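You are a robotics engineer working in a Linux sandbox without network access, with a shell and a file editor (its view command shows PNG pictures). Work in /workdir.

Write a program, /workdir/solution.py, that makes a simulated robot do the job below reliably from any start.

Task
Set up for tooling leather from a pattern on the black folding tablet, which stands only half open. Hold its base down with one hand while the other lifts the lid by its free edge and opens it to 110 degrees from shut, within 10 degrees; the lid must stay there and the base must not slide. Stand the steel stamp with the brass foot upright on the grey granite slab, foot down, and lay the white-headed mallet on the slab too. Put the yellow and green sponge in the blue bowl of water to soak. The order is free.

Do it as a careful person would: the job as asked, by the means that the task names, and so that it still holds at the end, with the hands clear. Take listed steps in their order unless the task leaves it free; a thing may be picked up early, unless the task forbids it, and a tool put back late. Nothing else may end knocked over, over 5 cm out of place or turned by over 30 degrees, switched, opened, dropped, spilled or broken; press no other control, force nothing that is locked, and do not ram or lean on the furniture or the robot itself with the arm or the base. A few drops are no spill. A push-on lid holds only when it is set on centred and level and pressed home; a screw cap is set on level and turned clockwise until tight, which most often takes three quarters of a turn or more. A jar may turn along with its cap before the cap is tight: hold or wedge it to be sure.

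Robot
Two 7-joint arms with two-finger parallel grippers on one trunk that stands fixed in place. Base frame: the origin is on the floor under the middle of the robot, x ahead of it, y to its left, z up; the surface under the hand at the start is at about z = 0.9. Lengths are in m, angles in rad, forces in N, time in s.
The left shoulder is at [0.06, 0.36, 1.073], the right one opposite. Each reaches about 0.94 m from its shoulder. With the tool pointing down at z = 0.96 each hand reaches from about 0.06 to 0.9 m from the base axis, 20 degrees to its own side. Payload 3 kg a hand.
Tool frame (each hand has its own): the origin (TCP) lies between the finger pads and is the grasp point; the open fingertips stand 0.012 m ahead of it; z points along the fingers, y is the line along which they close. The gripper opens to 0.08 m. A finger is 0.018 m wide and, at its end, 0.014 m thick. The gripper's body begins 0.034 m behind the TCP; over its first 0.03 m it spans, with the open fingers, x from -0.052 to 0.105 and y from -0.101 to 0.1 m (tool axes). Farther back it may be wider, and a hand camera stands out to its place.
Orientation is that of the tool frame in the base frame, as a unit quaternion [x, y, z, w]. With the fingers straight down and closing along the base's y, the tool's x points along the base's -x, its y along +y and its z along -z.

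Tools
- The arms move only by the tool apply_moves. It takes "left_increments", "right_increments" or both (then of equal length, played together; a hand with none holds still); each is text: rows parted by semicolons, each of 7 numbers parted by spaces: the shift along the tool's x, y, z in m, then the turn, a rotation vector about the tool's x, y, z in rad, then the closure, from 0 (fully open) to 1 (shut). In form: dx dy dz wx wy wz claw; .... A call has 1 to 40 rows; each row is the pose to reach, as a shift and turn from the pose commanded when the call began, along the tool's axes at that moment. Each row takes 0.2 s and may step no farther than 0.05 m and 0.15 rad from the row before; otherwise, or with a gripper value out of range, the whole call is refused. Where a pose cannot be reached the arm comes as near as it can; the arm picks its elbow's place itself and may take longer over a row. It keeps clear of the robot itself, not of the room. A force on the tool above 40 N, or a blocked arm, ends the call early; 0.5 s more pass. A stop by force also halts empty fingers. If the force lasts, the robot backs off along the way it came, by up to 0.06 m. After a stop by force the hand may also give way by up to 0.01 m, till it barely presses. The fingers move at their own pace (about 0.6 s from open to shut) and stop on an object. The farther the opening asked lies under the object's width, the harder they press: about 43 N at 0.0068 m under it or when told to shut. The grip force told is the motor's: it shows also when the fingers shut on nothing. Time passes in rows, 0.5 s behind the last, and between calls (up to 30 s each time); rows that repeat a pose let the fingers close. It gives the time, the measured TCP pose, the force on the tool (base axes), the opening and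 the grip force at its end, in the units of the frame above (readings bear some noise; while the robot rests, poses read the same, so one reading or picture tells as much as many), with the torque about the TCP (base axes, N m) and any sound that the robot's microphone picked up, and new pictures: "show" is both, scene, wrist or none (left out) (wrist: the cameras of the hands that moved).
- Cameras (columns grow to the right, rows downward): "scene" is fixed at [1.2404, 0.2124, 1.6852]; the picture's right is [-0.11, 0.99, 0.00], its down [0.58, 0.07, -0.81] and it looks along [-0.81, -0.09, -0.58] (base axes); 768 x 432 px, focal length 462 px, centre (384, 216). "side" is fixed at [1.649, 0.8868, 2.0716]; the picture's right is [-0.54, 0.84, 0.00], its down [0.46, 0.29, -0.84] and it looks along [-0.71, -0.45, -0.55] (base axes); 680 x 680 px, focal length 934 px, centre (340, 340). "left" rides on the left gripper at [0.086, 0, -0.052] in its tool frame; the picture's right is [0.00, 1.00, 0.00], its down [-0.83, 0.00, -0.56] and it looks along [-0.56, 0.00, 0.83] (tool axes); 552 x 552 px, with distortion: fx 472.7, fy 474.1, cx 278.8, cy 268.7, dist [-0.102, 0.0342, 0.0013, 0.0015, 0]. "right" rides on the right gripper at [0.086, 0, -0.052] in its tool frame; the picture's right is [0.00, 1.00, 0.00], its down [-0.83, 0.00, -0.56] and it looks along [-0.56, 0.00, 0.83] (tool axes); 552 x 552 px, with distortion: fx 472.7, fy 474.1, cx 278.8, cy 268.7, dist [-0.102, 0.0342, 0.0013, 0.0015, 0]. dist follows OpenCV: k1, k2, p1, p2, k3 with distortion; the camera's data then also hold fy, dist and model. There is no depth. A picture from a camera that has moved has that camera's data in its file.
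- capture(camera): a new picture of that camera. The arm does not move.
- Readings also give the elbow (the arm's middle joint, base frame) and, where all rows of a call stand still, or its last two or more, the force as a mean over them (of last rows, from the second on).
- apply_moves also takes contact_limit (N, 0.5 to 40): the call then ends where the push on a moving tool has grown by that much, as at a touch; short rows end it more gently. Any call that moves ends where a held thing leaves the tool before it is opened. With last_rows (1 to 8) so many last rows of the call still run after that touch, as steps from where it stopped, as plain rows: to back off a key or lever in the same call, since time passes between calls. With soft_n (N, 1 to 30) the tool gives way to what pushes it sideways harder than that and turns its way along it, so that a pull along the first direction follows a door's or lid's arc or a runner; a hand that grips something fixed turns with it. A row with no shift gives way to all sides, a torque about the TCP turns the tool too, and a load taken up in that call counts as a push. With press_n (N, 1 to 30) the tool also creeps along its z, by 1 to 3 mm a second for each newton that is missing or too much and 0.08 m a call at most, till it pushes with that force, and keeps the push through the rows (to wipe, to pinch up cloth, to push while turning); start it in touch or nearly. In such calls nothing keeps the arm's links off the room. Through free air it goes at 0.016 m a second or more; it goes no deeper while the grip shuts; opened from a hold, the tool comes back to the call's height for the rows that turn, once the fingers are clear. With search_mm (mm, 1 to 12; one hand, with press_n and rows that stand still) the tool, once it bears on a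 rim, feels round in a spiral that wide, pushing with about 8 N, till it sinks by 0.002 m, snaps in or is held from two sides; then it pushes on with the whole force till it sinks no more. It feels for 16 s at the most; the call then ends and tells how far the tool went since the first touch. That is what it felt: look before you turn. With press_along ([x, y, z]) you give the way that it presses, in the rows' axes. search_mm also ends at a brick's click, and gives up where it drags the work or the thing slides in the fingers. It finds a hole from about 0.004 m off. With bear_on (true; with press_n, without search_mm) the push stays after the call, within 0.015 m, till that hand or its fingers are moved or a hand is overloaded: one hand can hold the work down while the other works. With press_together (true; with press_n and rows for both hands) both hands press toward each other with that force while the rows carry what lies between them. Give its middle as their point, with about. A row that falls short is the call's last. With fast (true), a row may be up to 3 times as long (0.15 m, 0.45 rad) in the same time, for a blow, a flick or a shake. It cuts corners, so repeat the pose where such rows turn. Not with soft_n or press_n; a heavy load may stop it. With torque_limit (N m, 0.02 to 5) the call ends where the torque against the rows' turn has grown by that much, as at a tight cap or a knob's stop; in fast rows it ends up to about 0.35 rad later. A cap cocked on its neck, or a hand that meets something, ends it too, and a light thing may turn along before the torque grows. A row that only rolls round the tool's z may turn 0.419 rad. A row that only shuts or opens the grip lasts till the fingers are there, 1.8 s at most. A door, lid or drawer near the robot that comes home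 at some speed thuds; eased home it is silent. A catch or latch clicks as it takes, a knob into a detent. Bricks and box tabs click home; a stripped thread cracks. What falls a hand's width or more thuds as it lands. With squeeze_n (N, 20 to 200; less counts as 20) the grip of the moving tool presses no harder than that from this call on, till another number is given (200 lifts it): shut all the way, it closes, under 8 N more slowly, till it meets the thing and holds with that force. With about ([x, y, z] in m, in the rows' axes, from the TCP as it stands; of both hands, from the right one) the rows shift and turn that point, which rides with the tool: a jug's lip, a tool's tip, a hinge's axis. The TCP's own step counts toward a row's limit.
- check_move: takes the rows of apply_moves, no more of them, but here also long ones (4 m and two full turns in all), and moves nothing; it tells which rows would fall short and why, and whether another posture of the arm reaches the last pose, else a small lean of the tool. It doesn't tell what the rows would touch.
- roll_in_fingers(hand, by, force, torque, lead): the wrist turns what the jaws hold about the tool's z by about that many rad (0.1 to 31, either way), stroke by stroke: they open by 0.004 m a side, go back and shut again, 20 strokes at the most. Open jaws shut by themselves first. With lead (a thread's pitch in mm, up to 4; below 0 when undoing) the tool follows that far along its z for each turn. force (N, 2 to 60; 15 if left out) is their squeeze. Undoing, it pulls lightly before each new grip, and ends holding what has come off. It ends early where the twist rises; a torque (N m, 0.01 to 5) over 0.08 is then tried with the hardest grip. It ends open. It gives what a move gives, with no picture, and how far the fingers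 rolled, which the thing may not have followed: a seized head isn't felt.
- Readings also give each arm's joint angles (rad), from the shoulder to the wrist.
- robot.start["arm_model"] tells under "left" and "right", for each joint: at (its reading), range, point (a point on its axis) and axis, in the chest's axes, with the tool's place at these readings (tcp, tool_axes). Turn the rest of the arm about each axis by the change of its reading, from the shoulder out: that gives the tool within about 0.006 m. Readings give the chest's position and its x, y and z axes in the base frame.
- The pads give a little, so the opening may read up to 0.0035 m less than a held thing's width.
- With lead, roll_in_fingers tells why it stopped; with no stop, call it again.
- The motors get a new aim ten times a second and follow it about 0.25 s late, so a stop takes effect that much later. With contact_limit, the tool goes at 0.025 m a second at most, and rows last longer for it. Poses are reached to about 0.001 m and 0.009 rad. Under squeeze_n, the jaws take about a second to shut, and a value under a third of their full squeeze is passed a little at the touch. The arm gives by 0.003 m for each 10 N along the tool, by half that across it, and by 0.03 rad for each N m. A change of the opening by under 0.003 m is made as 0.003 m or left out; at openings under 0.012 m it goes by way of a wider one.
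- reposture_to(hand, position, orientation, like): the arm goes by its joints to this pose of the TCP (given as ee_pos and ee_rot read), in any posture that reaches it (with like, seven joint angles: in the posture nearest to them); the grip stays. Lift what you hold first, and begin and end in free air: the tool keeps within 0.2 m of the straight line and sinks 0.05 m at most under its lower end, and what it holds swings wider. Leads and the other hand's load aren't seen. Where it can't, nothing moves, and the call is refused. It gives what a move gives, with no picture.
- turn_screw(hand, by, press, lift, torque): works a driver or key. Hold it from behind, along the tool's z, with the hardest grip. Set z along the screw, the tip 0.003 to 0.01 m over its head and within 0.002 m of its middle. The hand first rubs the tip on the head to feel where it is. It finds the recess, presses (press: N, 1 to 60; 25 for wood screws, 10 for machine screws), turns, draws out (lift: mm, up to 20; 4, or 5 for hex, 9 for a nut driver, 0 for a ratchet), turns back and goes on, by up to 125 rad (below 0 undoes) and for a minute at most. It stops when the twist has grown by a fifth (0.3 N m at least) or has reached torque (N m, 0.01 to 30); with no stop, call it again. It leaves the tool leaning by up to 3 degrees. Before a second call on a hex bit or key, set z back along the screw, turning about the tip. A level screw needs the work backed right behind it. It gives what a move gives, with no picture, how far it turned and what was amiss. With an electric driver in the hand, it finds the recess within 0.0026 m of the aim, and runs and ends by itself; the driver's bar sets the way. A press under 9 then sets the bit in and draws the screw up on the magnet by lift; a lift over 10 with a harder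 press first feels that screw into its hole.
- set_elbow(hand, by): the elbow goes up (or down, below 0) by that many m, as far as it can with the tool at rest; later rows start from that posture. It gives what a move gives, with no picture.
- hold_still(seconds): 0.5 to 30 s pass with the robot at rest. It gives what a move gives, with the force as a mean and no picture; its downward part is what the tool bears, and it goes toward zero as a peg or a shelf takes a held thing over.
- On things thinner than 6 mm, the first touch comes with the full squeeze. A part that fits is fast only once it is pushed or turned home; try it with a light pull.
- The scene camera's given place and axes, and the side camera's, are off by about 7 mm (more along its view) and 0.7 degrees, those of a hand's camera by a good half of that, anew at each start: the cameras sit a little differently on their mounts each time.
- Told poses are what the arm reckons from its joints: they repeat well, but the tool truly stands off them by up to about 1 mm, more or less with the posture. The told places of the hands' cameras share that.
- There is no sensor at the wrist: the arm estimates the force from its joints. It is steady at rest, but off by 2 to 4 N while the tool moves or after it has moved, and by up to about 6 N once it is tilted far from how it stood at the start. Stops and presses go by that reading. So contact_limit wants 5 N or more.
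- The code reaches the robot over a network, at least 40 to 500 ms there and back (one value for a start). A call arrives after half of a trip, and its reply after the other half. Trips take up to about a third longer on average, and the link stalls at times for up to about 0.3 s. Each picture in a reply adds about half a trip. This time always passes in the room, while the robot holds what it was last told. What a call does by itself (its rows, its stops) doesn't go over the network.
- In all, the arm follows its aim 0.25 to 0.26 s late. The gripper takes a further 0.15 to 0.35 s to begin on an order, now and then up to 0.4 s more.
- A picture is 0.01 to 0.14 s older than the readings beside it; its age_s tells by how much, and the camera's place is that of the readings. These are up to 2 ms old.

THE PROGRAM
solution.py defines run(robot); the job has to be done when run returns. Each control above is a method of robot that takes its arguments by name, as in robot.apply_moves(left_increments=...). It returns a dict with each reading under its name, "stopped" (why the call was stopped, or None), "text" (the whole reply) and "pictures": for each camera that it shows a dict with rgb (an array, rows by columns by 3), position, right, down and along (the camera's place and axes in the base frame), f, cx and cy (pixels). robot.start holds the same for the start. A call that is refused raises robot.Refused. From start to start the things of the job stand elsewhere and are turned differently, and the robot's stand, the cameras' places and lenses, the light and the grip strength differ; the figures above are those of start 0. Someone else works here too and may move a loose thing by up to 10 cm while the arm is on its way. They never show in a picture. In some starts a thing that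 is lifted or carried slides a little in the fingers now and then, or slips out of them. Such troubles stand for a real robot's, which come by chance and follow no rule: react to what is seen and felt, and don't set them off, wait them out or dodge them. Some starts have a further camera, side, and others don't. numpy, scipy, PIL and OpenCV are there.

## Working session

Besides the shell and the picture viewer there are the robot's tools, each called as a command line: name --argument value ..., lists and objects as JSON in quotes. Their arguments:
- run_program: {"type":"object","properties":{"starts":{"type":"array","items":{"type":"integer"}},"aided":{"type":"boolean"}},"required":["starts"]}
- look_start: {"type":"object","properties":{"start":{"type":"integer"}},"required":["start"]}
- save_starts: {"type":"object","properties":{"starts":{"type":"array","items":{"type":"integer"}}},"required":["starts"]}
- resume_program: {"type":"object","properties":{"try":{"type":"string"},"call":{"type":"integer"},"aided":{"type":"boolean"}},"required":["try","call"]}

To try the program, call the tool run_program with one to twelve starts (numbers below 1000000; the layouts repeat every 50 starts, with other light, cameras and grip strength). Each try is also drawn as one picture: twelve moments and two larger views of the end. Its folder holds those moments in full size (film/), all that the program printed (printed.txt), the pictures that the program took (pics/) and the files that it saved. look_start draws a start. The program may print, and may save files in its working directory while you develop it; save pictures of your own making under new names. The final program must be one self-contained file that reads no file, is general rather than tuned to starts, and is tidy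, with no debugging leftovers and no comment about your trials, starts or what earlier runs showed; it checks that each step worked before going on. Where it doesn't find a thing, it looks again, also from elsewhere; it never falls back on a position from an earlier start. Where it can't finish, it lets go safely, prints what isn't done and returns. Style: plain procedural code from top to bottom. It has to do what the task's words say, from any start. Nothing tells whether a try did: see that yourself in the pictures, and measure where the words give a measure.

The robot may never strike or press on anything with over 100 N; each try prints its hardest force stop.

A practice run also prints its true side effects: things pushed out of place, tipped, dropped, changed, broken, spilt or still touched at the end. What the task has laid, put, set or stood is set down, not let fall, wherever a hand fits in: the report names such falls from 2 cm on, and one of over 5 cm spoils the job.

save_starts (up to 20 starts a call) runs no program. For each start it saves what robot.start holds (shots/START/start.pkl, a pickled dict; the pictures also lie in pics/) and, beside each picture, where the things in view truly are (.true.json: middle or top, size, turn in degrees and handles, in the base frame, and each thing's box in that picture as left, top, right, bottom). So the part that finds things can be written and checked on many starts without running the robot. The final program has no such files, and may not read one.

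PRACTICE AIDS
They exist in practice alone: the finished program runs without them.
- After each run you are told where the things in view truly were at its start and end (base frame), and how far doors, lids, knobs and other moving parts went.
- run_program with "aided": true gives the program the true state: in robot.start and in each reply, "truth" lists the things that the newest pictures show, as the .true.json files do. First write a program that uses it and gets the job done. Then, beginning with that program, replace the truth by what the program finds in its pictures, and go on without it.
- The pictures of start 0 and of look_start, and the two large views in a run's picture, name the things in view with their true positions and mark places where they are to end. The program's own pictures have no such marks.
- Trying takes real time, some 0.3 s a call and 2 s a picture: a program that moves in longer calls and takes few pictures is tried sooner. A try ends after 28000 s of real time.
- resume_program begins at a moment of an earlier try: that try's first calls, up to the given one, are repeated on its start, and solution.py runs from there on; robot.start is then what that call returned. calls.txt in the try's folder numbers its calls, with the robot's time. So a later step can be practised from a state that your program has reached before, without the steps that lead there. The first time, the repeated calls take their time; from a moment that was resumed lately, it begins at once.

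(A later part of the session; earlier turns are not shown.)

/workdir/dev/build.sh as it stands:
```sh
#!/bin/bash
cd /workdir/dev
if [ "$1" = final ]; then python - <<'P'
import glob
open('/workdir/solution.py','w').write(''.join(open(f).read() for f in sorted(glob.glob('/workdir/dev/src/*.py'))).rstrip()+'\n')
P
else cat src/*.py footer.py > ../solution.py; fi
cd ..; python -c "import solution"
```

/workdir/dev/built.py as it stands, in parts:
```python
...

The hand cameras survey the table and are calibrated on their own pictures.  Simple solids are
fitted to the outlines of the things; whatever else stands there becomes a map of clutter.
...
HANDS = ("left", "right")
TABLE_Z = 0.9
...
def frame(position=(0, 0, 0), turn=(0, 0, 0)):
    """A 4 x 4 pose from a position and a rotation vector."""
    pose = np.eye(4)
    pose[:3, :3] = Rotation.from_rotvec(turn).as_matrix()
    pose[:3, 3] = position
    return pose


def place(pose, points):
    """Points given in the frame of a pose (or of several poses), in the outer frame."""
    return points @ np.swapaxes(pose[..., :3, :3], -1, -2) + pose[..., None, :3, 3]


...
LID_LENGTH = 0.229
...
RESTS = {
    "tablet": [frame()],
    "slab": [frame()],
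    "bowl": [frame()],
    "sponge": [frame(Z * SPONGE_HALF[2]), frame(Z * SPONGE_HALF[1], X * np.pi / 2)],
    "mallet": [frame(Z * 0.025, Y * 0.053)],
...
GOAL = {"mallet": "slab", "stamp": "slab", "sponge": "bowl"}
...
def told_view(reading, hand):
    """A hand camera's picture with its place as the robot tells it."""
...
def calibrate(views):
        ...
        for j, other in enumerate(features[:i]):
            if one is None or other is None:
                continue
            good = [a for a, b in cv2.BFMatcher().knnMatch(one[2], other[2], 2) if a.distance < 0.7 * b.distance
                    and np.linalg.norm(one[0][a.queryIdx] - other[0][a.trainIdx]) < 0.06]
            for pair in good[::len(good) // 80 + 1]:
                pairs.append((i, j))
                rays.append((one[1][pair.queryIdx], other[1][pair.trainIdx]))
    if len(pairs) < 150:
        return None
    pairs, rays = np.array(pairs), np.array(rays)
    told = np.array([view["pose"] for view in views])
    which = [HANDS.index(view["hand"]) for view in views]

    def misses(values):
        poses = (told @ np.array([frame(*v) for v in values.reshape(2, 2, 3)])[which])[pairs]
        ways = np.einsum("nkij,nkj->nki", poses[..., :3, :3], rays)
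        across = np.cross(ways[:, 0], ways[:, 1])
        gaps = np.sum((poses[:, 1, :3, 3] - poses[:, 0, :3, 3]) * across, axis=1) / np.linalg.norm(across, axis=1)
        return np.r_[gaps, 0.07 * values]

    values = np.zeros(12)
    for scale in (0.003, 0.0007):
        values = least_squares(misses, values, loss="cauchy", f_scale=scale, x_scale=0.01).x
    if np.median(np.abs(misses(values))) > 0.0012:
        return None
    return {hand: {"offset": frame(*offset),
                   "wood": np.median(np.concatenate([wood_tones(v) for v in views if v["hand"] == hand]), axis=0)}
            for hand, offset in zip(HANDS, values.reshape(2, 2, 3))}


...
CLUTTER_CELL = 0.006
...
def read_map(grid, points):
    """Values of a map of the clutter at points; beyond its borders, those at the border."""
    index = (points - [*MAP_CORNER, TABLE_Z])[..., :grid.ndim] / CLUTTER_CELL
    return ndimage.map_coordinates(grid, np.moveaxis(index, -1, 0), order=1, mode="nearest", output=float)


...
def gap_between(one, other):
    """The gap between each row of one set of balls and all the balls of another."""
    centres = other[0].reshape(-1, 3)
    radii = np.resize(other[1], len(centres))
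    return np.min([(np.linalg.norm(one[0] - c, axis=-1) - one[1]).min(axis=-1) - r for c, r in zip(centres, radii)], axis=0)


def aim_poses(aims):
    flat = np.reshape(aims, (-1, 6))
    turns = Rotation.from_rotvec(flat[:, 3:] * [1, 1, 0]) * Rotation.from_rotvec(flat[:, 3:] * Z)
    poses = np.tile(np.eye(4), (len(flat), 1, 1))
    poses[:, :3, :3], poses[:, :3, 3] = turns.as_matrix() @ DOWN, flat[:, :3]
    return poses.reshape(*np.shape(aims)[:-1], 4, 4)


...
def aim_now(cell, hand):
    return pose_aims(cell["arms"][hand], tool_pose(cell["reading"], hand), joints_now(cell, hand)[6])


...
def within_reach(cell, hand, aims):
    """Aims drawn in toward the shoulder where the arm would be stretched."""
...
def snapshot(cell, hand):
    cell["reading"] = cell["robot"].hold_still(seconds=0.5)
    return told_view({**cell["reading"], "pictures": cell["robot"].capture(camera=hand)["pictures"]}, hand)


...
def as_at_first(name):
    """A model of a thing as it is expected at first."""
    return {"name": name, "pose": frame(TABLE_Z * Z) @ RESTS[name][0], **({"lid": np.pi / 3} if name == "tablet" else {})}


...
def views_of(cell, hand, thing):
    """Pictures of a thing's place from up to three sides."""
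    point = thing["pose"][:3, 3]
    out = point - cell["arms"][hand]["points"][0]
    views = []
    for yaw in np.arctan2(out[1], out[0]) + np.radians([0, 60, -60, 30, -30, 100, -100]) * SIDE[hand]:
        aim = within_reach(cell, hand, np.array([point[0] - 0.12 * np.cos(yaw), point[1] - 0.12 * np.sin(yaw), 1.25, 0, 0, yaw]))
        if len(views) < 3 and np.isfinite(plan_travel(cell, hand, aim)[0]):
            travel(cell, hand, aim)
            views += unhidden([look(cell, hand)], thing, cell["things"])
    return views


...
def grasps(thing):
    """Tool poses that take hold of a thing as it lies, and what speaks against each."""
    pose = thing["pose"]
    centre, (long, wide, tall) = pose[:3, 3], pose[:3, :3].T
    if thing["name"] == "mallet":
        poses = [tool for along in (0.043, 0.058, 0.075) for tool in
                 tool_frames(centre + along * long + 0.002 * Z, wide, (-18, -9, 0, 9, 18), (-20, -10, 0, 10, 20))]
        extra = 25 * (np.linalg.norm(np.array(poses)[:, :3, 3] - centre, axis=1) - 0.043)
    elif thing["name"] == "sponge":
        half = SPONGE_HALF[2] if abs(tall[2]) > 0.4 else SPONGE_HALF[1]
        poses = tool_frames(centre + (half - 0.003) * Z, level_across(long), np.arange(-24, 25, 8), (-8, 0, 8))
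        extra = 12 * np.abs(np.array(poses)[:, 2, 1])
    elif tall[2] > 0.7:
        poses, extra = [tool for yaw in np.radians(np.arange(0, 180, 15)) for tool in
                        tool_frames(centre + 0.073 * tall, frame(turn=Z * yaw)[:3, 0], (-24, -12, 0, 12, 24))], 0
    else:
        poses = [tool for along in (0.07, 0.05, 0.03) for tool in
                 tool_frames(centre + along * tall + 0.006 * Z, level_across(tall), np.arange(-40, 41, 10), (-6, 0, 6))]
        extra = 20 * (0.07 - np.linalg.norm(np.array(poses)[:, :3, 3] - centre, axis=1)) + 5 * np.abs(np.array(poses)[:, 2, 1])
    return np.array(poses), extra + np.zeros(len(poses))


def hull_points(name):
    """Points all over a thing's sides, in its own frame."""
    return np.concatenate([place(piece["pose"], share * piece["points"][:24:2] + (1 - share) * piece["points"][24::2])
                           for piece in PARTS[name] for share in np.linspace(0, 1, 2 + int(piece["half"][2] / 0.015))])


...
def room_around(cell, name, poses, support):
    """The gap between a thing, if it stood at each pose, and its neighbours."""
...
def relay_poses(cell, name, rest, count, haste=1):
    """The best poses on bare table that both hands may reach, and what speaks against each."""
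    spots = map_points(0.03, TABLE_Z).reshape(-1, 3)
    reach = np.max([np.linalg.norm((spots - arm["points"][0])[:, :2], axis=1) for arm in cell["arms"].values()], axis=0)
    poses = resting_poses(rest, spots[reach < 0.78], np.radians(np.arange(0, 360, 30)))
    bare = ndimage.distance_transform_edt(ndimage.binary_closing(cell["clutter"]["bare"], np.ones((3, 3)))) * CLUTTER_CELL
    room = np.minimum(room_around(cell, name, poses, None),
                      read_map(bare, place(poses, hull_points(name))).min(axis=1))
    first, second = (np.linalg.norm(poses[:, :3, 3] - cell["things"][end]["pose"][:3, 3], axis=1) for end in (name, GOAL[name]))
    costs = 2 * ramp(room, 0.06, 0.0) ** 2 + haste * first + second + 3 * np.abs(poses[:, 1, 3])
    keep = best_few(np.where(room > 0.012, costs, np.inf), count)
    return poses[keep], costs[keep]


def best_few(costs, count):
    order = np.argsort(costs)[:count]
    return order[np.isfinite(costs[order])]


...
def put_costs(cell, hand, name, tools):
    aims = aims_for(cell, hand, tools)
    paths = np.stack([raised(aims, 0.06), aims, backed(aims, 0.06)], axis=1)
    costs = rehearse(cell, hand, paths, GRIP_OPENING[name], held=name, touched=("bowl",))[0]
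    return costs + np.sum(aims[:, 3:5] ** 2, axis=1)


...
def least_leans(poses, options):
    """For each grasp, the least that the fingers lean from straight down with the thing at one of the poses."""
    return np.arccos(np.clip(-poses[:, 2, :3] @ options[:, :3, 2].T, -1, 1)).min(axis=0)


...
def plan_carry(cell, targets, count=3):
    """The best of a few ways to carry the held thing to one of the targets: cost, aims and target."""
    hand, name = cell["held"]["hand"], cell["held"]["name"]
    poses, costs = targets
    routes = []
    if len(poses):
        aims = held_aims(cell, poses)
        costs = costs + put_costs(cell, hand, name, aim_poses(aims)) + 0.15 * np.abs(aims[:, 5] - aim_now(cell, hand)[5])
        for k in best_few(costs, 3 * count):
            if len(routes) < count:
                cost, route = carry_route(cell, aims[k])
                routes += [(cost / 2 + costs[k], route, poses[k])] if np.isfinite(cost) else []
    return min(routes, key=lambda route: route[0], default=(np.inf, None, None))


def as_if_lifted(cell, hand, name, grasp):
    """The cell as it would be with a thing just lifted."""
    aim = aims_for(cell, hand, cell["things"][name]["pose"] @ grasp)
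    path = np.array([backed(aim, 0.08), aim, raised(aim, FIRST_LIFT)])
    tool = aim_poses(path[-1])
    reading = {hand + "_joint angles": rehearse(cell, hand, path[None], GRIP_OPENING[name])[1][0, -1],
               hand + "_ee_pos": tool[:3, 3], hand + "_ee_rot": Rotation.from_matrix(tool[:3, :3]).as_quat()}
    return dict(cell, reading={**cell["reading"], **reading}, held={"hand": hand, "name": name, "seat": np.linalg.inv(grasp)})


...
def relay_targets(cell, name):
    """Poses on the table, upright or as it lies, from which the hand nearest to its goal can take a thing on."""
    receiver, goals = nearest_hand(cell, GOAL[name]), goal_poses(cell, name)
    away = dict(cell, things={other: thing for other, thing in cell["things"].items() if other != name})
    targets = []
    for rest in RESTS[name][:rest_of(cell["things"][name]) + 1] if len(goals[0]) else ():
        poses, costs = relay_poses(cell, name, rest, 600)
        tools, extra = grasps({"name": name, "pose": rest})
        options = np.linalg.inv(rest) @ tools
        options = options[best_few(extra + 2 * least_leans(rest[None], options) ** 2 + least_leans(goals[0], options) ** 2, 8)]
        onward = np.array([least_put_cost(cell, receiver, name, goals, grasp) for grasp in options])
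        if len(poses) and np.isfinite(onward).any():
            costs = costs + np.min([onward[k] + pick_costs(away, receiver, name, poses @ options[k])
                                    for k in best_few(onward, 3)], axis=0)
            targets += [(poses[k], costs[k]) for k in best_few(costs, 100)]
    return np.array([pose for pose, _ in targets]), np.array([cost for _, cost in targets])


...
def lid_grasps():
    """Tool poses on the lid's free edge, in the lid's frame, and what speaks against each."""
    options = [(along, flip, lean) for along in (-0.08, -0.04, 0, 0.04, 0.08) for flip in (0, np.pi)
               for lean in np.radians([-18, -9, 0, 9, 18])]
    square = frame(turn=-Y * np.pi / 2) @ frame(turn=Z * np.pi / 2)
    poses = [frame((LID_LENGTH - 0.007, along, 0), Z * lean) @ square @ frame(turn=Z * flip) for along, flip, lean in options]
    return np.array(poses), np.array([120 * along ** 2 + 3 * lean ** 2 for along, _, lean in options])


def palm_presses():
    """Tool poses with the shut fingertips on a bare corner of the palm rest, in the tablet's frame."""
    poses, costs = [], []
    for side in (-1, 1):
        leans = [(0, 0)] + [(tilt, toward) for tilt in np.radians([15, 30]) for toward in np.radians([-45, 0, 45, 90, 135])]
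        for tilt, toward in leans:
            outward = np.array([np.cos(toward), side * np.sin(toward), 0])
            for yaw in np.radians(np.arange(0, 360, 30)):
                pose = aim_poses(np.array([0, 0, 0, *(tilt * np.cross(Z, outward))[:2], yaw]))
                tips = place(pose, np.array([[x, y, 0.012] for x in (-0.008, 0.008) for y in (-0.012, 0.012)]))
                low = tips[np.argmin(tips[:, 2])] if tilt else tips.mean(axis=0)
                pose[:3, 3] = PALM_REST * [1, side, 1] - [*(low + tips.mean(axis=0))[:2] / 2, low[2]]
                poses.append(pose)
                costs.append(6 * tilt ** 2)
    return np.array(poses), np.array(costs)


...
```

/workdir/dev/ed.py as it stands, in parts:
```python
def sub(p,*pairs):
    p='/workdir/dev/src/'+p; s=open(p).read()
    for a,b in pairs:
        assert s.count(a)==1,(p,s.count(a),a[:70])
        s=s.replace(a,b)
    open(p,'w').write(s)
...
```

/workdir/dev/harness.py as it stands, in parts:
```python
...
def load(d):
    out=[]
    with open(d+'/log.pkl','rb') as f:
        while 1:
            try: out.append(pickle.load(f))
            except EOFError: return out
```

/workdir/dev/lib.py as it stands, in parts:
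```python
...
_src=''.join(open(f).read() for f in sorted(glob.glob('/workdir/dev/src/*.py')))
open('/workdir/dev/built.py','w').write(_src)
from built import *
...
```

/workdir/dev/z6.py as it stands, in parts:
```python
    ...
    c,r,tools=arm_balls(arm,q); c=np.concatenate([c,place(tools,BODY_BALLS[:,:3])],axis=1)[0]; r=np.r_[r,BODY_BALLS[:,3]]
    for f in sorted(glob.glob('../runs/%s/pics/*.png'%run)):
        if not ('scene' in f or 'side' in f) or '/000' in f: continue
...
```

```bash
cd /workdir/dev; cp -r src src_bak1; python - <<'P'
from ed import *
sub('40_arm.py',('''    return np.min([(np.linalg.norm(one[0] - c, axis=-1) - one[1]).min(axis=-1) - r for c, r in zip(centres, radii)], axis=0)
''','''    return np.min([(np.linalg.norm(one[0] - centre, axis=-1) - one[1]).min(axis=-1) - radius
                   for centre, radius in zip(centres, radii)], axis=0)
'''))
sub('50_moves.py',('''    return {"name": name, "pose": frame(TABLE_Z * Z) @ RESTS[name][0], **({"lid": np.pi / 3} if name == "tablet" else {})}
''','''    thing = {"name": name, "pose": frame(TABLE_Z * Z) @ RESTS[name][0]}
    return dict(thing, lid=np.pi / 3) if name == "tablet" else thing
'''),('''        aim = within_reach(cell, hand, np.array([point[0] - 0.12 * np.cos(yaw), point[1] - 0.12 * np.sin(yaw), 1.25, 0, 0, yaw]))
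''','''        spot = point[:2] - 0.12 * np.array([np.cos(yaw), np.sin(yaw)])
        aim = within_reach(cell, hand, np.array([*spot, 1.25, 0, 0, yaw]))
'''))
sub('60_carry.py',('''        extra = 20 * (0.07 - np.linalg.norm(np.array(poses)[:, :3, 3] - centre, axis=1)) + 5 * np.abs(np.array(poses)[:, 2, 1])
''','''        from_foot = np.linalg.norm(np.array(poses)[:, :3, 3] - centre, axis=1)
        extra = 20 * (0.07 - from_foot) + 5 * np.abs(np.array(poses)[:, 2, 1])
'''),('''    bare = ndimage.distance_transform_edt(ndimage.binary_closing(cell["clutter"]["bare"], np.ones((3, 3)))) * CLUTTER_CELL
    room = np.minimum(room_around(cell, name, poses, None),
                      read_map(bare, place(poses, hull_points(name))).min(axis=1))
    first, second = (np.linalg.norm(poses[:, :3, 3] - cell["things"][end]["pose"][:3, 3], axis=1) for end in (name, GOAL[name]))
''','''    bare = ndimage.distance_transform_edt(ndimage.binary_closing(cell["clutter"]["bare"], np.ones((3, 3))))
    room = np.minimum(room_around(cell, name, poses, None),
                      read_map(bare * CLUTTER_CELL, place(poses, hull_points(name))).min(axis=1))
    first, second = (np.linalg.norm(poses[:, :3, 3] - cell["things"][end]["pose"][:3, 3], axis=1)
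                     for end in (name, GOAL[name]))
'''),('''        costs = costs + put_costs(cell, hand, name, aim_poses(aims)) + 0.15 * np.abs(aims[:, 5] - aim_now(cell, hand)[5])
''','''        turns = np.abs(aims[:, 5] - aim_now(cell, hand)[5])
        costs = costs + put_costs(cell, hand, name, aim_poses(aims)) + 0.15 * turns
'''),('''    return dict(cell, reading={**cell["reading"], **reading}, held={"hand": hand, "name": name, "seat": np.linalg.inv(grasp)})
''','''    held = {"hand": hand, "name": name, "seat": np.linalg.inv(grasp)}
    return dict(cell, reading={**cell["reading"], **reading}, held=held)
'''),('''        options = options[best_few(extra + 2 * least_leans(rest[None], options) ** 2 + least_leans(goals[0], options) ** 2, 8)]
''','''        leans = 2 * least_leans(rest[None], options) ** 2 + least_leans(goals[0], options) ** 2
        options = options[best_few(extra + leans, 8)]
'''))
sub('70_tablet.py',('''    poses = [frame((LID_LENGTH - 0.007, along, 0), Z * lean) @ square @ frame(turn=Z * flip) for along, flip, lean in options]
''','''    poses = [frame((LID_LENGTH - 0.007, along, 0), Z * lean) @ square @ frame(turn=Z * flip)
             for along, flip, lean in options]
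'''),('''        leans = [(0, 0)] + [(tilt, toward) for tilt in np.radians([15, 30]) for toward in np.radians([-45, 0, 45, 90, 135])]
        for tilt, toward in leans:
''','''        for tilt, toward in np.radians([(0, 0)] + [(a, b) for a in (15, 30) for b in (-45, 0, 45, 90, 135)]):
'''))
P
awk 'length>120{print FILENAME": "FNR": "length}' src/*.py
cat > cm.py <<'P'
# calibration margins over logged runs
import sys,glob,re
from lib import *
import built
src=open('built.py').read()
ns={}
exec(src.replace('    if len(pairs) < 150:','    print("pairs",len(pairs),end=" ")\n    if len(pairs) < 150:').replace('    if np.median(np.abs(misses(values))) > 0.0012:','    print("miss %.2f mm"%(1000*np.median(np.abs(misses(values)))),end=" ")\n    if np.median(np.abs(misses(values))) > 0.0012:'),ns)
def one(d):
    L=load(d); V=[]
    R=None
    for nm,k,r in L[:40]:
        if nm=='start': V+=[told_view(r,h) for h in HANDS if h in r.get('pictures',{})]
        if nm=='hold_still': R=r
        if nm=='capture' and len(V)<14: V.append(told_view({**R,'pictures':r['pictures']},k['camera']))
    print(d,len(V),end=' '); ns['calibrate'](V); print(flush=True)
for d in sys.argv[1:]: one(d)
P
python - <<'P'
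import sys; sys.path.insert(0,'/workdir/dev')
from harness import load
L=load('/workdir/runs/021_start30'); print([x[0] for x in L[:8]])
P
ls ../runs | wc -l; ls ../runs | cut -c1-3 | uniq -c | tr '\n' ' '; nproc; df -h /workdir | tail -1
```

```text
['start', 'apply_moves', 'hold_still', 'capture', 'hold_still', 'capture', 'apply_moves', 'hold_still']
84
      1 004      12 005       2 006       4 007      10 008       1 009       1 010       1 011       1 012       8 013       1 014       8 015       8 016       8 017       1 018       1 019       8 020       8 021 2
/dev/vda        252G  9.3G   72G  12% /
```

```bash
cd /workdir/dev; timeout 560 python cm.py ../runs/01[567]_start* ../runs/020_start* 2>&1 | sed 's/..\/runs\///' | paste - - | cut -c1-120
```

```text
015_start12 14 pairs 1809 miss 0.25 mm 	015_start13 14 pairs 2285 miss 0.35 mm 
015_start16 14 pairs 2024 miss 0.41 mm 	015_start18 14 pairs 1942 miss 0.27 mm 
015_start19 14 pairs 2208 miss 0.33 mm 	015_start20 14 pairs 2248 miss 0.40 mm 
015_start21 14 pairs 2254 miss 0.32 mm 	015_start22 14 pairs 2154 miss 0.31 mm 
016_start23 14 pairs 2088 miss 0.30 mm 	016_start25 14 pairs 2034 miss 0.26 mm 
016_start26 14 pairs 2185 miss 0.32 mm 	016_start29 14 pairs 1821 miss 0.37 mm 
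016_start30 14 pairs 1866 miss 0.29 mm 	016_start31 14 pairs 2421 miss 0.32 mm 
016_start32 14 pairs 2028 miss 0.36 mm 	016_start34 14 pairs 2429 miss 0.29 mm 
017_start35 14 pairs 2158 miss 0.32 mm 	017_start36 14 pairs 1863 miss 0.36 mm 
017_start37 14 pairs 2344 miss 0.30 mm 	017_start38 14 pairs 2247 miss 0.28 mm 
017_start39 14 pairs 2134 miss 0.25 mm 	017_start40 14 pairs 2046 miss 0.26 mm 
017_start41 14 pairs 1873 miss 0.37 mm 	017_start42 14 pairs 2321 miss 0.34 mm 
020_start38 14 pairs 2208 miss 0.25 mm 	020_start39 14 pairs 2131 miss 0.25 mm 
020_start42 14 pairs 2323 miss 0.34 mm 	020_start44 14 pairs 2371 miss 0.30 mm 
020_start45 14 pairs 2234 miss 0.39 mm 	020_start46 14 pairs 2235 miss 0.29 mm 
020_start47 14 pairs 2447 miss 0.39 mm 	020_start48 14 pairs 2283 miss 0.25 mm 
```

```bash
cd /workdir/dev; ./build.sh final; cp ../solution.py final_v1.py; wc -l ../solution.py; cat res.py
```

```text
1656 ../solution.py
# res.py RUN : outline of every start of a run (troubles + wet + timing)
import glob,sys,re
for d in sorted(glob.glob('/workdir/runs/%03d_start*'%int(sys.argv[1])),key=lambda d:int(d.split('start')[-1])):
    t=open(d+'/trace.txt').read().split('\n'); o=[]; n=0
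    for l in t:
        m=re.search(r'#(\d+)',l); n=m[1] if m else n
        if l.startswith('>transfer'): o.append(l.split()[3][:2]+('R' if 'True]' in l else '')+l.split('[')[1][0]+'@'+n)
        if l.startswith('>open_lid'): o.append('LID@'+n)
        if l.startswith('>inspect'): o.append('insp@'+n)
        if l.startswith('!') and 'get_clear' not in l or l.startswith('INJ'): o.append('!'+re.sub(r'.*Error\(.','',l)[:44]+'@'+n)
        if l.startswith('rss'): o.append(l[4:20])
    print(d.split('start')[-1],*o)
```

run_program --starts '[60,61,62,63,64,65,66,67]'

```text
start 60: the program ran to its end; ended at 349 s after 192 calls; force stops 0; side effects: none; picture: runs/022_start60/film.png
truly, at the start (base frame, m): keyboard tablet middle [0.385, -0.134, 0.913], turned -87.0 degrees; tablet lid middle [0.344, -0.136, 1.02], turned to 59.8 degrees (shut 0.0, open 126.0); rosette stamp middle [0.51, 0.17, 0.949], turned 21.0 degrees; granite tooling slab top [0.655, 0.225, 0.94], turned -90.0 degrees; tooling mallet middle [0.666, -0.25, 0.919], turned 0.0 degrees; casing sponge middle [0.38, -0.576, 0.916]; casing bowl middle [0.383, 0.118, 0.929], turned -164.0 degrees; function key middle [0.451, -0.235, 0.913], slid to -0.0 (shut 0.0, open 0.002); control key middle [0.45, -0.218, 0.913], slid to -0.0 (shut 0.0, open 0.002); alt key middle [0.449, -0.201, 0.913], slid to -0.0 (shut 0.0, open 0.002); shift key middle [0.433, -0.228, 0.913], slid to -0.0 (shut 0.0, open 0.002); command key middle [0.448, -0.182, 0.913], slid to -0.0 (shut 0.0, open 0.002); z key middle [0.431, -0.202, 0.913], slid to -0.0 (shut 0.0, open 0.002); caps key middle [0.415, -0.233, 0.913], slid to -0.0 (shut 0.0, open 0.002); x key middle [0.43, -0.185, 0.913],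 slid to -0.0 (shut 0.0, open 0.002); a key middle [0.413, -0.212, 0.913], slid to -0.0 (shut 0.0, open 0.002)
truly, at the end (base frame, m): keyboard tablet middle [0.385, -0.134, 0.913], turned -86.0 degrees; tablet lid middle [0.248, -0.142, 1.029], turned to 110.3 degrees (shut 0.0, open 126.0); rosette stamp middle [0.721, 0.323, 0.989], turned 46.0 degrees; granite tooling slab top [0.655, 0.225, 0.94], turned -90.0 degrees; tooling mallet middle [0.64, 0.222, 0.959], turned -70.0 degrees; casing sponge middle [0.383, 0.117, 0.942]; casing bowl middle [0.383, 0.118, 0.929], turned -164.0 degrees
truly, parts that move: tablet lid turns from 0 (shut) to 126 (open) degrees: 59.8 at the start, 59.6 to 110.3 on the way, 110.3 at the end; function key slides from 0 (shut) to 2 (open) mm: -0 at the start, -0 to -0 on the way, -0 at the end; control key slides from 0 (shut) to 2 (open) mm: -0 at the start, -0 to -0 on the way, -0 at the end; alt key slides from 0 (shut) to 2 (open) mm: -0 at the start, -0 to -0 on the way, -0 at the end; shift key slides from 0 (shut) to 2 (open) mm: -0 at the start, -0 to -0 on the way, -0 at the end; command key slides from 0 (shut) to 2 (open) mm: -0 at the start, -0 to -0 on the way, -0 at the end; z key slides from 0 (shut) to 2 (open) mm: -0 at the start, -0 to -0 on the way, -0 at the end; caps key slides from 0 (shut) to 2 (open) mm: -0 at the start, -0 to -0 on the way, -0 at the end

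start 61: the program ran to its end; ended at 428 s after 222 calls; force stops 0; side effects: none; picture: runs/022_start61/film.png
truly, at the start (base frame, m): keyboard tablet middle [0.4, -0.15, 0.913], turned -90.0 degrees; tablet lid middle [0.359, -0.15, 1.02], turned to 59.8 degrees (shut 0.0, open 126.0); rosette stamp middle [0.391, 0.1, 0.949], turned 51.0 degrees; granite tooling slab top [0.655, 0.225, 0.94], turned -90.0 degrees; tooling mallet middle [0.681, -0.258, 0.919], turned -103.0 degrees; casing sponge middle [0.454, -0.528, 0.916]; casing bowl middle [0.457, 0.431, 0.929], turned 81.0 degrees; control key middle [0.46, -0.238, 0.913], slid to -0.0 (shut 0.0, open 0.002); alt key middle [0.46, -0.221, 0.913], slid to -0.0 (shut 0.0, open 0.002); function key middle [0.46, -0.255, 0.913], slid to -0.0 (shut 0.0, open 0.002); command key middle [0.46, -0.202, 0.913], slid to -0.0 (shut 0.0, open 0.002); z key middle [0.442, -0.221, 0.913], slid to -0.0 (shut 0.0, open 0.002); shift key middle [0.442, -0.247, 0.913], slid to -0.0 (shut 0.0, open 0.002); x key middle [0.442, -0.204, 0.913], slid to -0.0 (shut 0.0, open 0.002); c key middle [0.442, -0.186, 0.913], slid to -0.0 (shut 0.0, open 0.002); a key middle [0.424, -0.229, 0.913], slid to -0.0 (shut 0.0, open 0.002)
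truly, at the end (base frame, m): keyboard tablet middle [0.4, -0.15, 0.913], turned -90.0 degrees; tablet lid middle [0.262, -0.15, 1.029], turned to 110.2 degrees (shut 0.0, open 126.0); rosette stamp middle [0.718, 0.224, 0.989], turned 123.0 degrees; granite tooling slab top [0.655, 0.225, 0.94], turned -90.0 degrees; tooling mallet middle [0.616, 0.228, 0.959], turned -80.0 degrees; casing sponge middle [0.458, 0.431, 0.942]; casing bowl middle [0.457, 0.431, 0.929], turned 81.0 degrees
truly, parts that move: tablet lid turns from 0 (shut) to 126 (open) degrees: 59.8 at the start, 59.7 to 110.2 on the way, 110.2 at the end; control key slides from 0 (shut) to 2 (open) mm: -0 at the start, -0 to -0 on the way, -0 at the end; alt key slides from 0 (shut) to 2 (open) mm: -0 at the start, -0 to -0 on the way, -0 at the end; function key slides from 0 (shut) to 2 (open) mm: -0 at the start, -0 to -0 on the way, -0 at the end; command key slides from 0 (shut) to 2 (open) mm: -0 at the start, -0 to -0 on the way, -0 at the end; z key slides from 0 (shut) to 2 (open) mm: -0 at the start, -0 to -0 on the way, -0 at the end; shift key slides from 0 (shut) to 2 (open) mm: -0 at the start, -0 to -0 on the way, -0 at the end; x key slides from 0 (shut) to 2 (open) mm: -0 at the start, -0 to -0 on the way, -0 at the end

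start 62: the program ran to its end; ended at 451 s after 219 calls; force stops 0; side effects: none; picture: runs/022_start62/film.png
truly, at the start (base frame, m): keyboard tablet middle [0.45, -0.05, 0.913], turned -90.0 degrees; tablet lid middle [0.409, -0.05, 1.02], turned to 59.8 degrees (shut 0.0, open 126.0); rosette stamp middle [0.446, 0.207, 0.949], turned -165.0 degrees; granite tooling slab top [0.705, 0.325, 0.94], turned -90.0 degrees; tooling mallet middle [0.684, -0.16, 0.919], turned 68.0 degrees; casing sponge middle [0.506, -0.518, 0.916]; casing bowl middle [0.436, 0.325, 0.929], turned 8.0 degrees; a key middle [0.474, -0.129, 0.913], slid to -0.0 (shut 0.0, open 0.002); q key middle [0.456, -0.135, 0.913], slid to -0.0 (shut 0.0, open 0.002); w key middle [0.456, -0.117, 0.913], slid to -0.0 (shut 0.0, open 0.002); caps key middle [0.474, -0.151, 0.913], slid to -0.0 (shut 0.0, open 0.002); s key middle [0.474, -0.112, 0.913], slid to -0.0 (shut 0.0, open 0.002); tab key middle [0.456, -0.153, 0.913], slid to -0.0 (shut 0.0, open 0.002); z key middle [0.492, -0.121, 0.913], slid to -0.0 (shut 0.0, open 0.002); shift key middle [0.492, -0.147, 0.913], slid to -0.0 (shut 0.0, open 0.002); two key middle [0.437, -0.138, 0.913], slid to -0.0 (shut 0.0, open 0.002)
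truly, at the end (base frame, m): keyboard tablet middle [0.45, -0.05, 0.913], turned -90.0 degrees; tablet lid middle [0.312, -0.051, 1.029], turned to 110.4 degrees (shut 0.0, open 126.0); rosette stamp middle [0.639, 0.225, 0.989], turned -96.0 degrees; granite tooling slab top [0.705, 0.325, 0.94], turned -90.0 degrees; tooling mallet middle [0.764, 0.32, 0.959], turned 100.0 degrees; casing sponge middle [0.436, 0.326, 0.943]; casing bowl middle [0.436, 0.325, 0.929], turned 8.0 degrees
truly, parts that move: tablet lid turns from 0 (shut) to 126 (open) degrees: 59.8 at the start, 59.6 to 110.4 on the way, 110.4 at the end; a key slides from 0 (shut) to 2 (open) mm: -0 at the start, -0 to -0 on the way, -0 at the end; q key slides from 0 (shut) to 2 (open) mm: -0 at the start, -0 to -0 on the way, -0 at the end; w key slides from 0 (shut) to 2 (open) mm: -0 at the start, -0 to -0 on the way, -0 at the end; caps key slides from 0 (shut) to 2 (open) mm: -0 at the start, -0 to -0 on the way, -0 at the end; s key slides from 0 (shut) to 2 (open) mm: -0 at the start, -0 to -0 on the way, -0 at the end; tab key slides from 0 (shut) to 2 (open) mm: -0 at the start, -0 to -0 on the way, -0 at the end; z key slides from 0 (shut) to 2 (open) mm: -0 at the start, -0 to -0 on the way, -0 at the end
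the mallet slipped from the fingers

start 63: the program ran to its end; ended at 357 s after 192 calls; force stops 0; side effects: none; picture: runs/022_start63/film.png
truly, at the start (base frame, m): keyboard tablet middle [0.375, -0.02, 0.913], turned -88.0 degrees; tablet lid middle [0.334, -0.021, 1.02], turned to 59.8 degrees (shut 0.0, open 126.0); rosette stamp middle [0.443, 0.198, 0.949], turned -63.0 degrees; granite tooling slab top [0.655, 0.275, 0.94], turned -90.0 degrees; tooling mallet middle [0.574, -0.272, 0.919], turned 3.0 degrees; casing sponge middle [0.383, -0.432, 0.916]; casing bowl middle [0.427, 0.37, 0.929], turned -144.0 degrees; granite tooling slab middle [0.655, 0.275, 0.92], turned -90.0 degrees; forward arrow key middle [0.432, 0.086, 0.913], slid to -0.0 (shut 0.0, open 0.002); slash key middle [0.414, 0.084, 0.913], slid to -0.0 (shut 0.0, open 0.002); down arrow key middle [0.433, 0.069, 0.913], slid to -0.0 (shut 0.0, open 0.002); enter key middle [0.396, 0.079, 0.913], slid to -0.0 (shut 0.0, open 0.002); close bracket key middle [0.378, 0.085, 0.913], slid to -0.0 (shut 0.0, open 0.002); up arrow key middle [0.415, 0.065, 0.913], slid to -0.0 (shut 0.0, open 0.002); delete key middle [0.36, 0.083, 0.913], slid to -0.0 (shut 0.0, open 0.002)
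truly, at the end (base frame, m): keyboard tablet middle [0.375, -0.02, 0.913], turned -88.0 degrees; tablet lid middle [0.237, -0.024, 1.029], turned to 110.4 degrees (shut 0.0, open 126.0); rosette stamp middle [0.719, 0.274, 0.989], turned -61.0 degrees; granite tooling slab top [0.655, 0.275, 0.94], turned -90.0 degrees; tooling mallet middle [0.595, 0.277, 0.959], turned -80.0 degrees; casing sponge middle [0.427, 0.371, 0.944]; casing bowl middle [0.427, 0.37, 0.929], turned -144.0 degrees; crystal stopper middle [0.782, -0.572, 1.107], turned -47.0 degrees
truly, parts that move: tablet lid turns from 0 (shut) to 126 (open) degrees: 59.8 at the start, 59.3 to 110.4 on the way, 110.4 at the end; forward arrow key slides from 0 (shut) to 2 (open) mm: -0 at the start, -0 to -0 on the way, -0 at the end; slash key slides from 0 (shut) to 2 (open) mm: -0 at the start, -0 to -0 on the way, -0 at the end; down arrow key slides from 0 (shut) to 2 (open) mm: -0 at the start, -0 to -0 on the way, -0 at the end; enter key slides from 0 (shut) to 2 (open) mm: -0 at the start, -0 to -0 on the way, -0 at the end; close bracket key slides from 0 (shut) to 2 (open) mm: -0 at the start, -0 to -0 on the way, -0 at the end; up arrow key slides from 0 (shut) to 2 (open) mm: -0 at the start, -0 to -0 on the way, -0 at the end; delete key slides from 0 (shut) to 2 (open) mm: -0 at the start, -0 to -0 on the way, -0 at the end

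start 64: the program ran to its end; ended at 430 s after 220 calls; force stops 0; side effects: none; picture: runs/022_start64/film.png
truly, at the start (base frame, m): keyboard tablet middle [0.4, -0.1, 0.913], turned -90.0 degrees; tablet lid middle [0.359, -0.1, 1.02], turned to 59.8 degrees (shut 0.0, open 126.0); rosette stamp middle [0.354, 0.223, 0.949], turned 52.0 degrees; granite tooling slab top [0.655, 0.275, 0.94], turned -90.0 degrees; tooling mallet middle [0.666, -0.2, 0.919], turned 0.0 degrees; casing sponge middle [0.407, -0.615, 0.916]; casing bowl middle [0.381, 0.382, 0.929], turned -102.0 degrees; granite tooling slab middle [0.655, 0.275, 0.92], turned -90.0 degrees; glass cleaner trigger middle [0.924, 0.305, 1.08], turned to -0.0 degrees (shut 0.0, open 20.0); felt buffing block middle [0.625, 0.065, 0.916], turned -15.0 degrees; lid middle [0.975, 0.195, 1.139], turned -80.0 degrees
truly, at the end (base frame, m): keyboard tablet middle [0.4, -0.1, 0.913], turned -90.0 degrees; tablet lid middle [0.263, -0.101, 1.029], turned to 110.0 degrees (shut 0.0, open 126.0); rosette stamp middle [0.587, 0.176, 0.989], turned 41.0 degrees; granite tooling slab top [0.655, 0.275, 0.94], turned -90.0 degrees; tooling mallet middle [0.713, 0.273, 0.959], turned 100.0 degrees; casing sponge middle [0.381, 0.382, 0.943]; casing bowl middle [0.381, 0.382, 0.929], turned -102.0 degrees; crystal stopper middle [0.782, -0.572, 1.107], turned -47.0 degrees
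truly, parts that move: tablet lid turns from 0 (shut) to 126 (open) degrees: 59.8 at the start, 59.6 to 110 on the way, 110 at the end; glass cleaner trigger turns from 0 (shut) to 20 (open) degrees: -0 at the start, -0 to -0 on the way, -0 at the end; space key slides from 0 (shut) to 2 (open) mm: -0 at the start, -0 to -0 on the way, -0 at the end; command key slides from 0 (shut) to 2 (open) mm: -0 at the start, -0 to -0 on the way, -0 at the end; alt key slides from 0 (shut) to 2 (open) mm: -0 at the start, -0 to -0 on the way, -0 at the end; v key slides from 0 (shut) to 2 (open) mm: -0 at the start, -0 to -0 on the way, -0 at the end; c key slides from 0 (shut) to 2 (open) mm: -0 at the start, -0 to -0 on the way, -0 at the end; b key slides from 0 (shut) to 2 (open) mm: -0 at the start, -0 to -0 on the way, -0 at the end

start 65: the program ran to its end; ended at 413 s after 195 calls; force stops 0; side effects: none; picture: runs/022_start65/film.png
truly, at the start (base frame, m): keyboard tablet middle [0.5, -0.174, 0.913], turned 33.0 degrees; tablet lid middle [0.522, -0.208, 1.02], turned to 59.8 degrees (shut 0.0, open 126.0); rosette stamp middle [0.382, 0.345, 0.949], turned 171.0 degrees; granite tooling slab top [0.755, 0.275, 0.94], turned -90.0 degrees; tooling mallet middle [0.736, -0.189, 0.919], turned 89.0 degrees; casing sponge middle [0.604, -0.475, 0.916]; casing bowl middle [0.494, 0.174, 0.929], turned -49.0 degrees; l key middle [0.438, -0.186, 0.913], slid to -0.0 (shut 0.0, open 0.002); semicolon key middle [0.424, -0.195, 0.913], slid to -0.0 (shut 0.0, open 0.002); k key middle [0.453, -0.177, 0.913], slid to -0.0 (shut 0.0, open 0.002); enter key middle [0.404, -0.208, 0.913], slid to -0.0 (shut 0.0, open 0.002); j key middle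 [0.467, -0.167, 0.913], slid to -0.0 (shut 0.0, open 0.002); dot key middle [0.421, -0.175, 0.913], slid to -0.0 (shut 0.0, open 0.002); comma key middle [0.435, -0.166, 0.913], slid to -0.0 (shut 0.0, open 0.002); up arrow key middle [0.407, -0.185, 0.913], slid to -0.0 (shut 0.0, open 0.002); m key middle [0.45, -0.157, 0.913], slid to -0.0 (shut 0.0, open 0.002)
truly, at the end (base frame, m): keyboard tablet middle [0.501, -0.176, 0.913], turned 33.0 degrees; tablet lid middle [0.575, -0.292, 1.029], turned to 110.2 degrees (shut 0.0, open 126.0); rosette stamp middle [0.689, 0.376, 0.989], turned 174.0 degrees; granite tooling slab top [0.755, 0.275, 0.94], turned -90.0 degrees; tooling mallet middle [0.816, 0.272, 0.959], turned 101.0 degrees; casing sponge middle [0.494, 0.173, 0.942]; casing bowl middle [0.494, 0.174, 0.929], turned -49.0 degrees
truly, parts that move: tablet lid turns from 0 (shut) to 126 (open) degrees: 59.8 at the start, 59.7 to 110.2 on the way, 110.2 at the end; l key slides from 0 (shut) to 2 (open) mm: -0 at the start, -0 to -0 on the way, -0 at the end; semicolon key slides from 0 (shut) to 2 (open) mm: -0 at the start, -0 to -0 on the way, -0 at the end; k key slides from 0 (shut) to 2 (open) mm: -0 at the start, -0 to -0 on the way, -0 at the end; enter key slides from 0 (shut) to 2 (open) mm: -0 at the start, -0 to -0 on the way, -0 at the end; j key slides from 0 (shut) to 2 (open) mm: -0 at the start, -0 to -0 on the way, -0 at the end; dot key slides from 0 (shut) to 2 (open) mm: -0 at the start, -0 to -0 on the way, -0 at the end; comma key slides from 0 (shut) to 2 (open) mm: -0 at the start, -0 to -0 on the way, -0 at the end

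start 66: the program ran to its end; ended at 506 s after 253 calls; force stops 0; side effects: none; picture: runs/022_start66/film.png
truly, at the start (base frame, m): keyboard tablet middle [0.368, 0.02, 0.913], turned 3.0 degrees; tablet lid middle [0.37, -0.021, 1.02], turned to 59.8 degrees (shut 0.0, open 126.0); rosette stamp middle [0.475, 0.357, 0.949], turned 107.0 degrees; granite tooling slab top [0.655, 0.275, 0.94], turned -90.0 degrees; tooling mallet middle [0.643, -0.152, 0.919], turned -122.0 degrees; casing sponge middle [0.343, -0.441, 0.916]; casing bowl middle [0.453, 0.539, 0.929], turned 57.0 degrees; granite tooling slab middle [0.655, 0.275, 0.92], turned -90.0 degrees; glass cleaner trigger middle [0.924, 0.305, 1.08], turned to -0.0 degrees (shut 0.0, open 20.0)
truly, at the end (base frame, m): keyboard tablet middle [0.368, 0.018, 0.913], turned 3.0 degrees; tablet lid middle [0.374, -0.119, 1.029], turned to 109.8 degrees (shut 0.0, open 126.0); rosette stamp middle [0.591, 0.274, 0.989], turned 105.0 degrees; granite tooling slab top [0.655, 0.275, 0.94], turned -90.0 degrees; tooling mallet middle [0.714, 0.279, 0.959], turned -100.0 degrees; casing sponge middle [0.452, 0.538, 0.941]; casing bowl middle [0.453, 0.539, 0.929], turned 57.0 degrees; crystal stopper middle [0.782, -0.572, 1.107], turned -47.0 degrees
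truly, parts that move: tablet lid turns from 0 (shut) to 126 (open) degrees: 59.8 at the start, 59.7 to 109.8 on the way, 109.8 at the end; glass cleaner trigger turns from 0 (shut) to 20 (open) degrees: -0 at the start, -0 to -0 on the way, -0 at the end; one key slides from 0 (shut) to 2 (open) mm: -0 at the start, -0 to -0 on the way, -0 at the end; two key slides from 0 (shut) to 2 (open) mm: -0 at the start, -0 to -0 on the way, -0 at the end; tab key slides from 0 (shut) to 2 (open) mm: -0 at the start, -0 to -0 on the way, -0 at the end; three key slides from 0 (shut) to 2 (open) mm: -0 at the start, -0 to -0 on the way, -0 at the end; q key slides from 0 (shut) to 2 (open) mm: -0 at the start, -0 to -0 on the way, -0 at the end; four key slides from 0 (shut) to 2 (open) mm: -0 at the start, -0 to -0 on the way, -0 at the end
the tablet is no longer where it was

start 67: the program ran to its end; ended at 484 s after 238 calls; force stops 0; side effects: none; picture: runs/022_start67/film.png
truly, at the start (base frame, m): keyboard tablet middle [0.478, 0.017, 0.913], turned 82.0 degrees; tablet lid middle [0.519, 0.011, 1.02], turned to 59.8 degrees (shut 0.0, open 126.0); rosette stamp middle [0.394, 0.36, 0.949], turned 40.0 degrees; granite tooling slab top [0.755, 0.375, 0.94], turned -90.0 degrees; tooling mallet middle [0.715, -0.085, 0.919], turned -94.0 degrees; casing sponge middle [0.564, -0.509, 0.916]; casing bowl middle [0.523, 0.453, 0.929], turned -59.0 degrees; delete key middle [0.476, -0.087, 0.913], slid to -0.0 (shut 0.0, open 0.002); close bracket key middle [0.458, -0.086, 0.913], slid to -0.0 (shut 0.0, open 0.002); open bracket key middle [0.46, -0.069, 0.913], slid to -0.0 (shut 0.0, open 0.002); enter key middle [0.44, -0.077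, 0.913], slid to -0.0 (shut 0.0, open 0.002); equals key middle [0.478, -0.068, 0.913], slid to -0.0 (shut 0.0, open 0.002); slash key middle [0.422, -0.079, 0.913], slid to -0.0 (shut 0.0, open 0.002); p key middle [0.462, -0.052, 0.913], slid to -0.0 (shut 0.0, open 0.002); minus key middle [0.481, -0.051, 0.913], slid to -0.0 (shut 0.0, open 0.002); semicolon key middle [0.444, -0.054, 0.913], slid to -0.0 (shut 0.0, open 0.002)
truly, at the end (base frame, m): keyboard tablet middle [0.479, 0.016, 0.913], turned 82.0 degrees; tablet lid middle [0.614, -0.003, 1.029], turned to 109.6 degrees (shut 0.0, open 126.0); rosette stamp middle [0.689, 0.374, 0.989], turned -1.0 degrees; granite tooling slab top [0.755, 0.375, 0.94], turned -90.0 degrees; tooling mallet middle [0.793, 0.376, 0.959], turned -100.0 degrees; casing sponge middle [0.523, 0.452, 0.944]; casing bowl middle [0.523, 0.453, 0.929], turned -59.0 degrees
truly, parts that move: tablet lid turns from 0 (shut) to 126 (open) degrees: 59.8 at the start, 59.7 to 109.6 on the way, 109.6 at the end; delete key slides from 0 (shut) to 2 (open) mm: -0 at the start, -0 to -0 on the way, -0 at the end; close bracket key slides from 0 (shut) to 2 (open) mm: -0 at the start, -0 to -0 on the way, -0 at the end; open bracket key slides from 0 (shut) to 2 (open) mm: -0 at the start, -0 to -0 on the way, -0 at the end; enter key slides from 0 (shut) to 2 (open) mm: -0 at the start, -0 to -0 on the way, -0 at the end; equals key slides from 0 (shut) to 2 (open) mm: -0 at the start, -0 to -0 on the way, -0 at the end; slash key slides from 0 (shut) to 2 (open) mm: -0 at the start, -0 to -0 on the way, -0 at the end; p key slides from 0 (shut) to 2 (open) mm: -0 at the start, -0 to -0 on the way, -0 at the end
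```

```bash
cd /workdir; ls runs/022_start66; head -c 600 runs/022_start66/calls.txt; ls runs/022_start66/pics | wc -l
```

```text
calls.txt
film
film.png
pics
printed.txt
solution.py
1 2.2 s apply_moves
2 3.3 s hold_still
3 3.4 s capture
4 4.6 s hold_still
5 4.7 s capture
6 8.0 s apply_moves
7 9.2 s hold_still
8 9.3 s capture
9 10.4 s hold_still
10 10.6 s capture
11 14.3 s apply_moves
12 15.4 s hold_still
13 15.5 s capture
14 16.7 s hold_still
15 16.8 s capture
16 20.5 s apply_moves
17 21.6 s hold_still
18 21.7 s capture
19 22.9 s hold_still
20 23.0 s capture
21 26.7 s apply_moves
22 27.8 s hold_still
23 27.9 s capture
24 29.1 s hold_still
25 29.2 s capture
26 32.9 s apply_moves
27 34.0 s hold_still
28 34.2 s capture
29 35.3 s hold_still
30 35.4 s capture
31 50.5 s apply_m122
```

View /workdir/runs/022_start66/film.png

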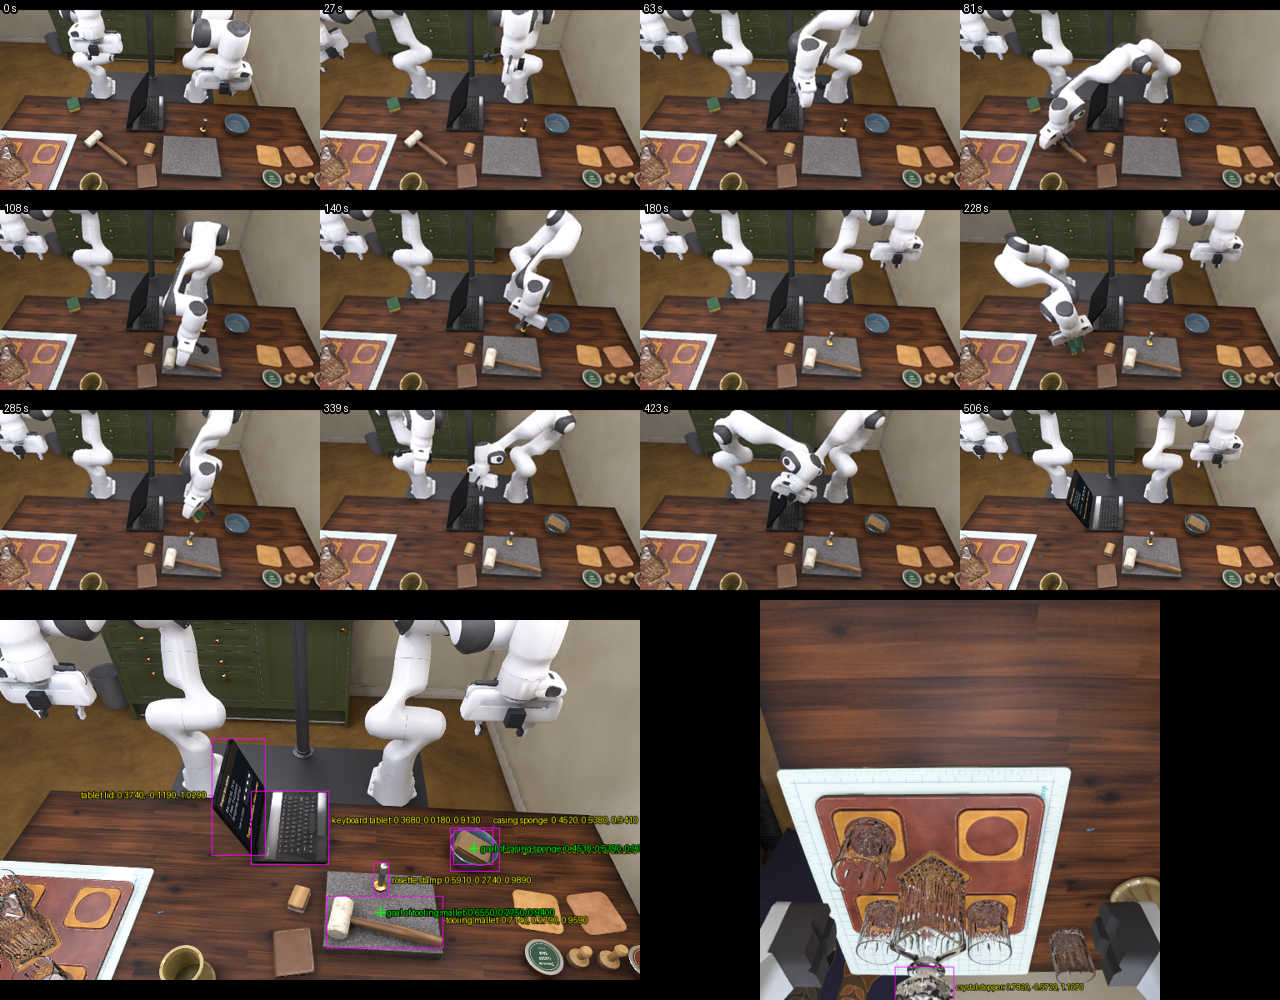

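```bash
cd /workdir/dev; ./build.sh; cat inject.json
```

```text
{}
```

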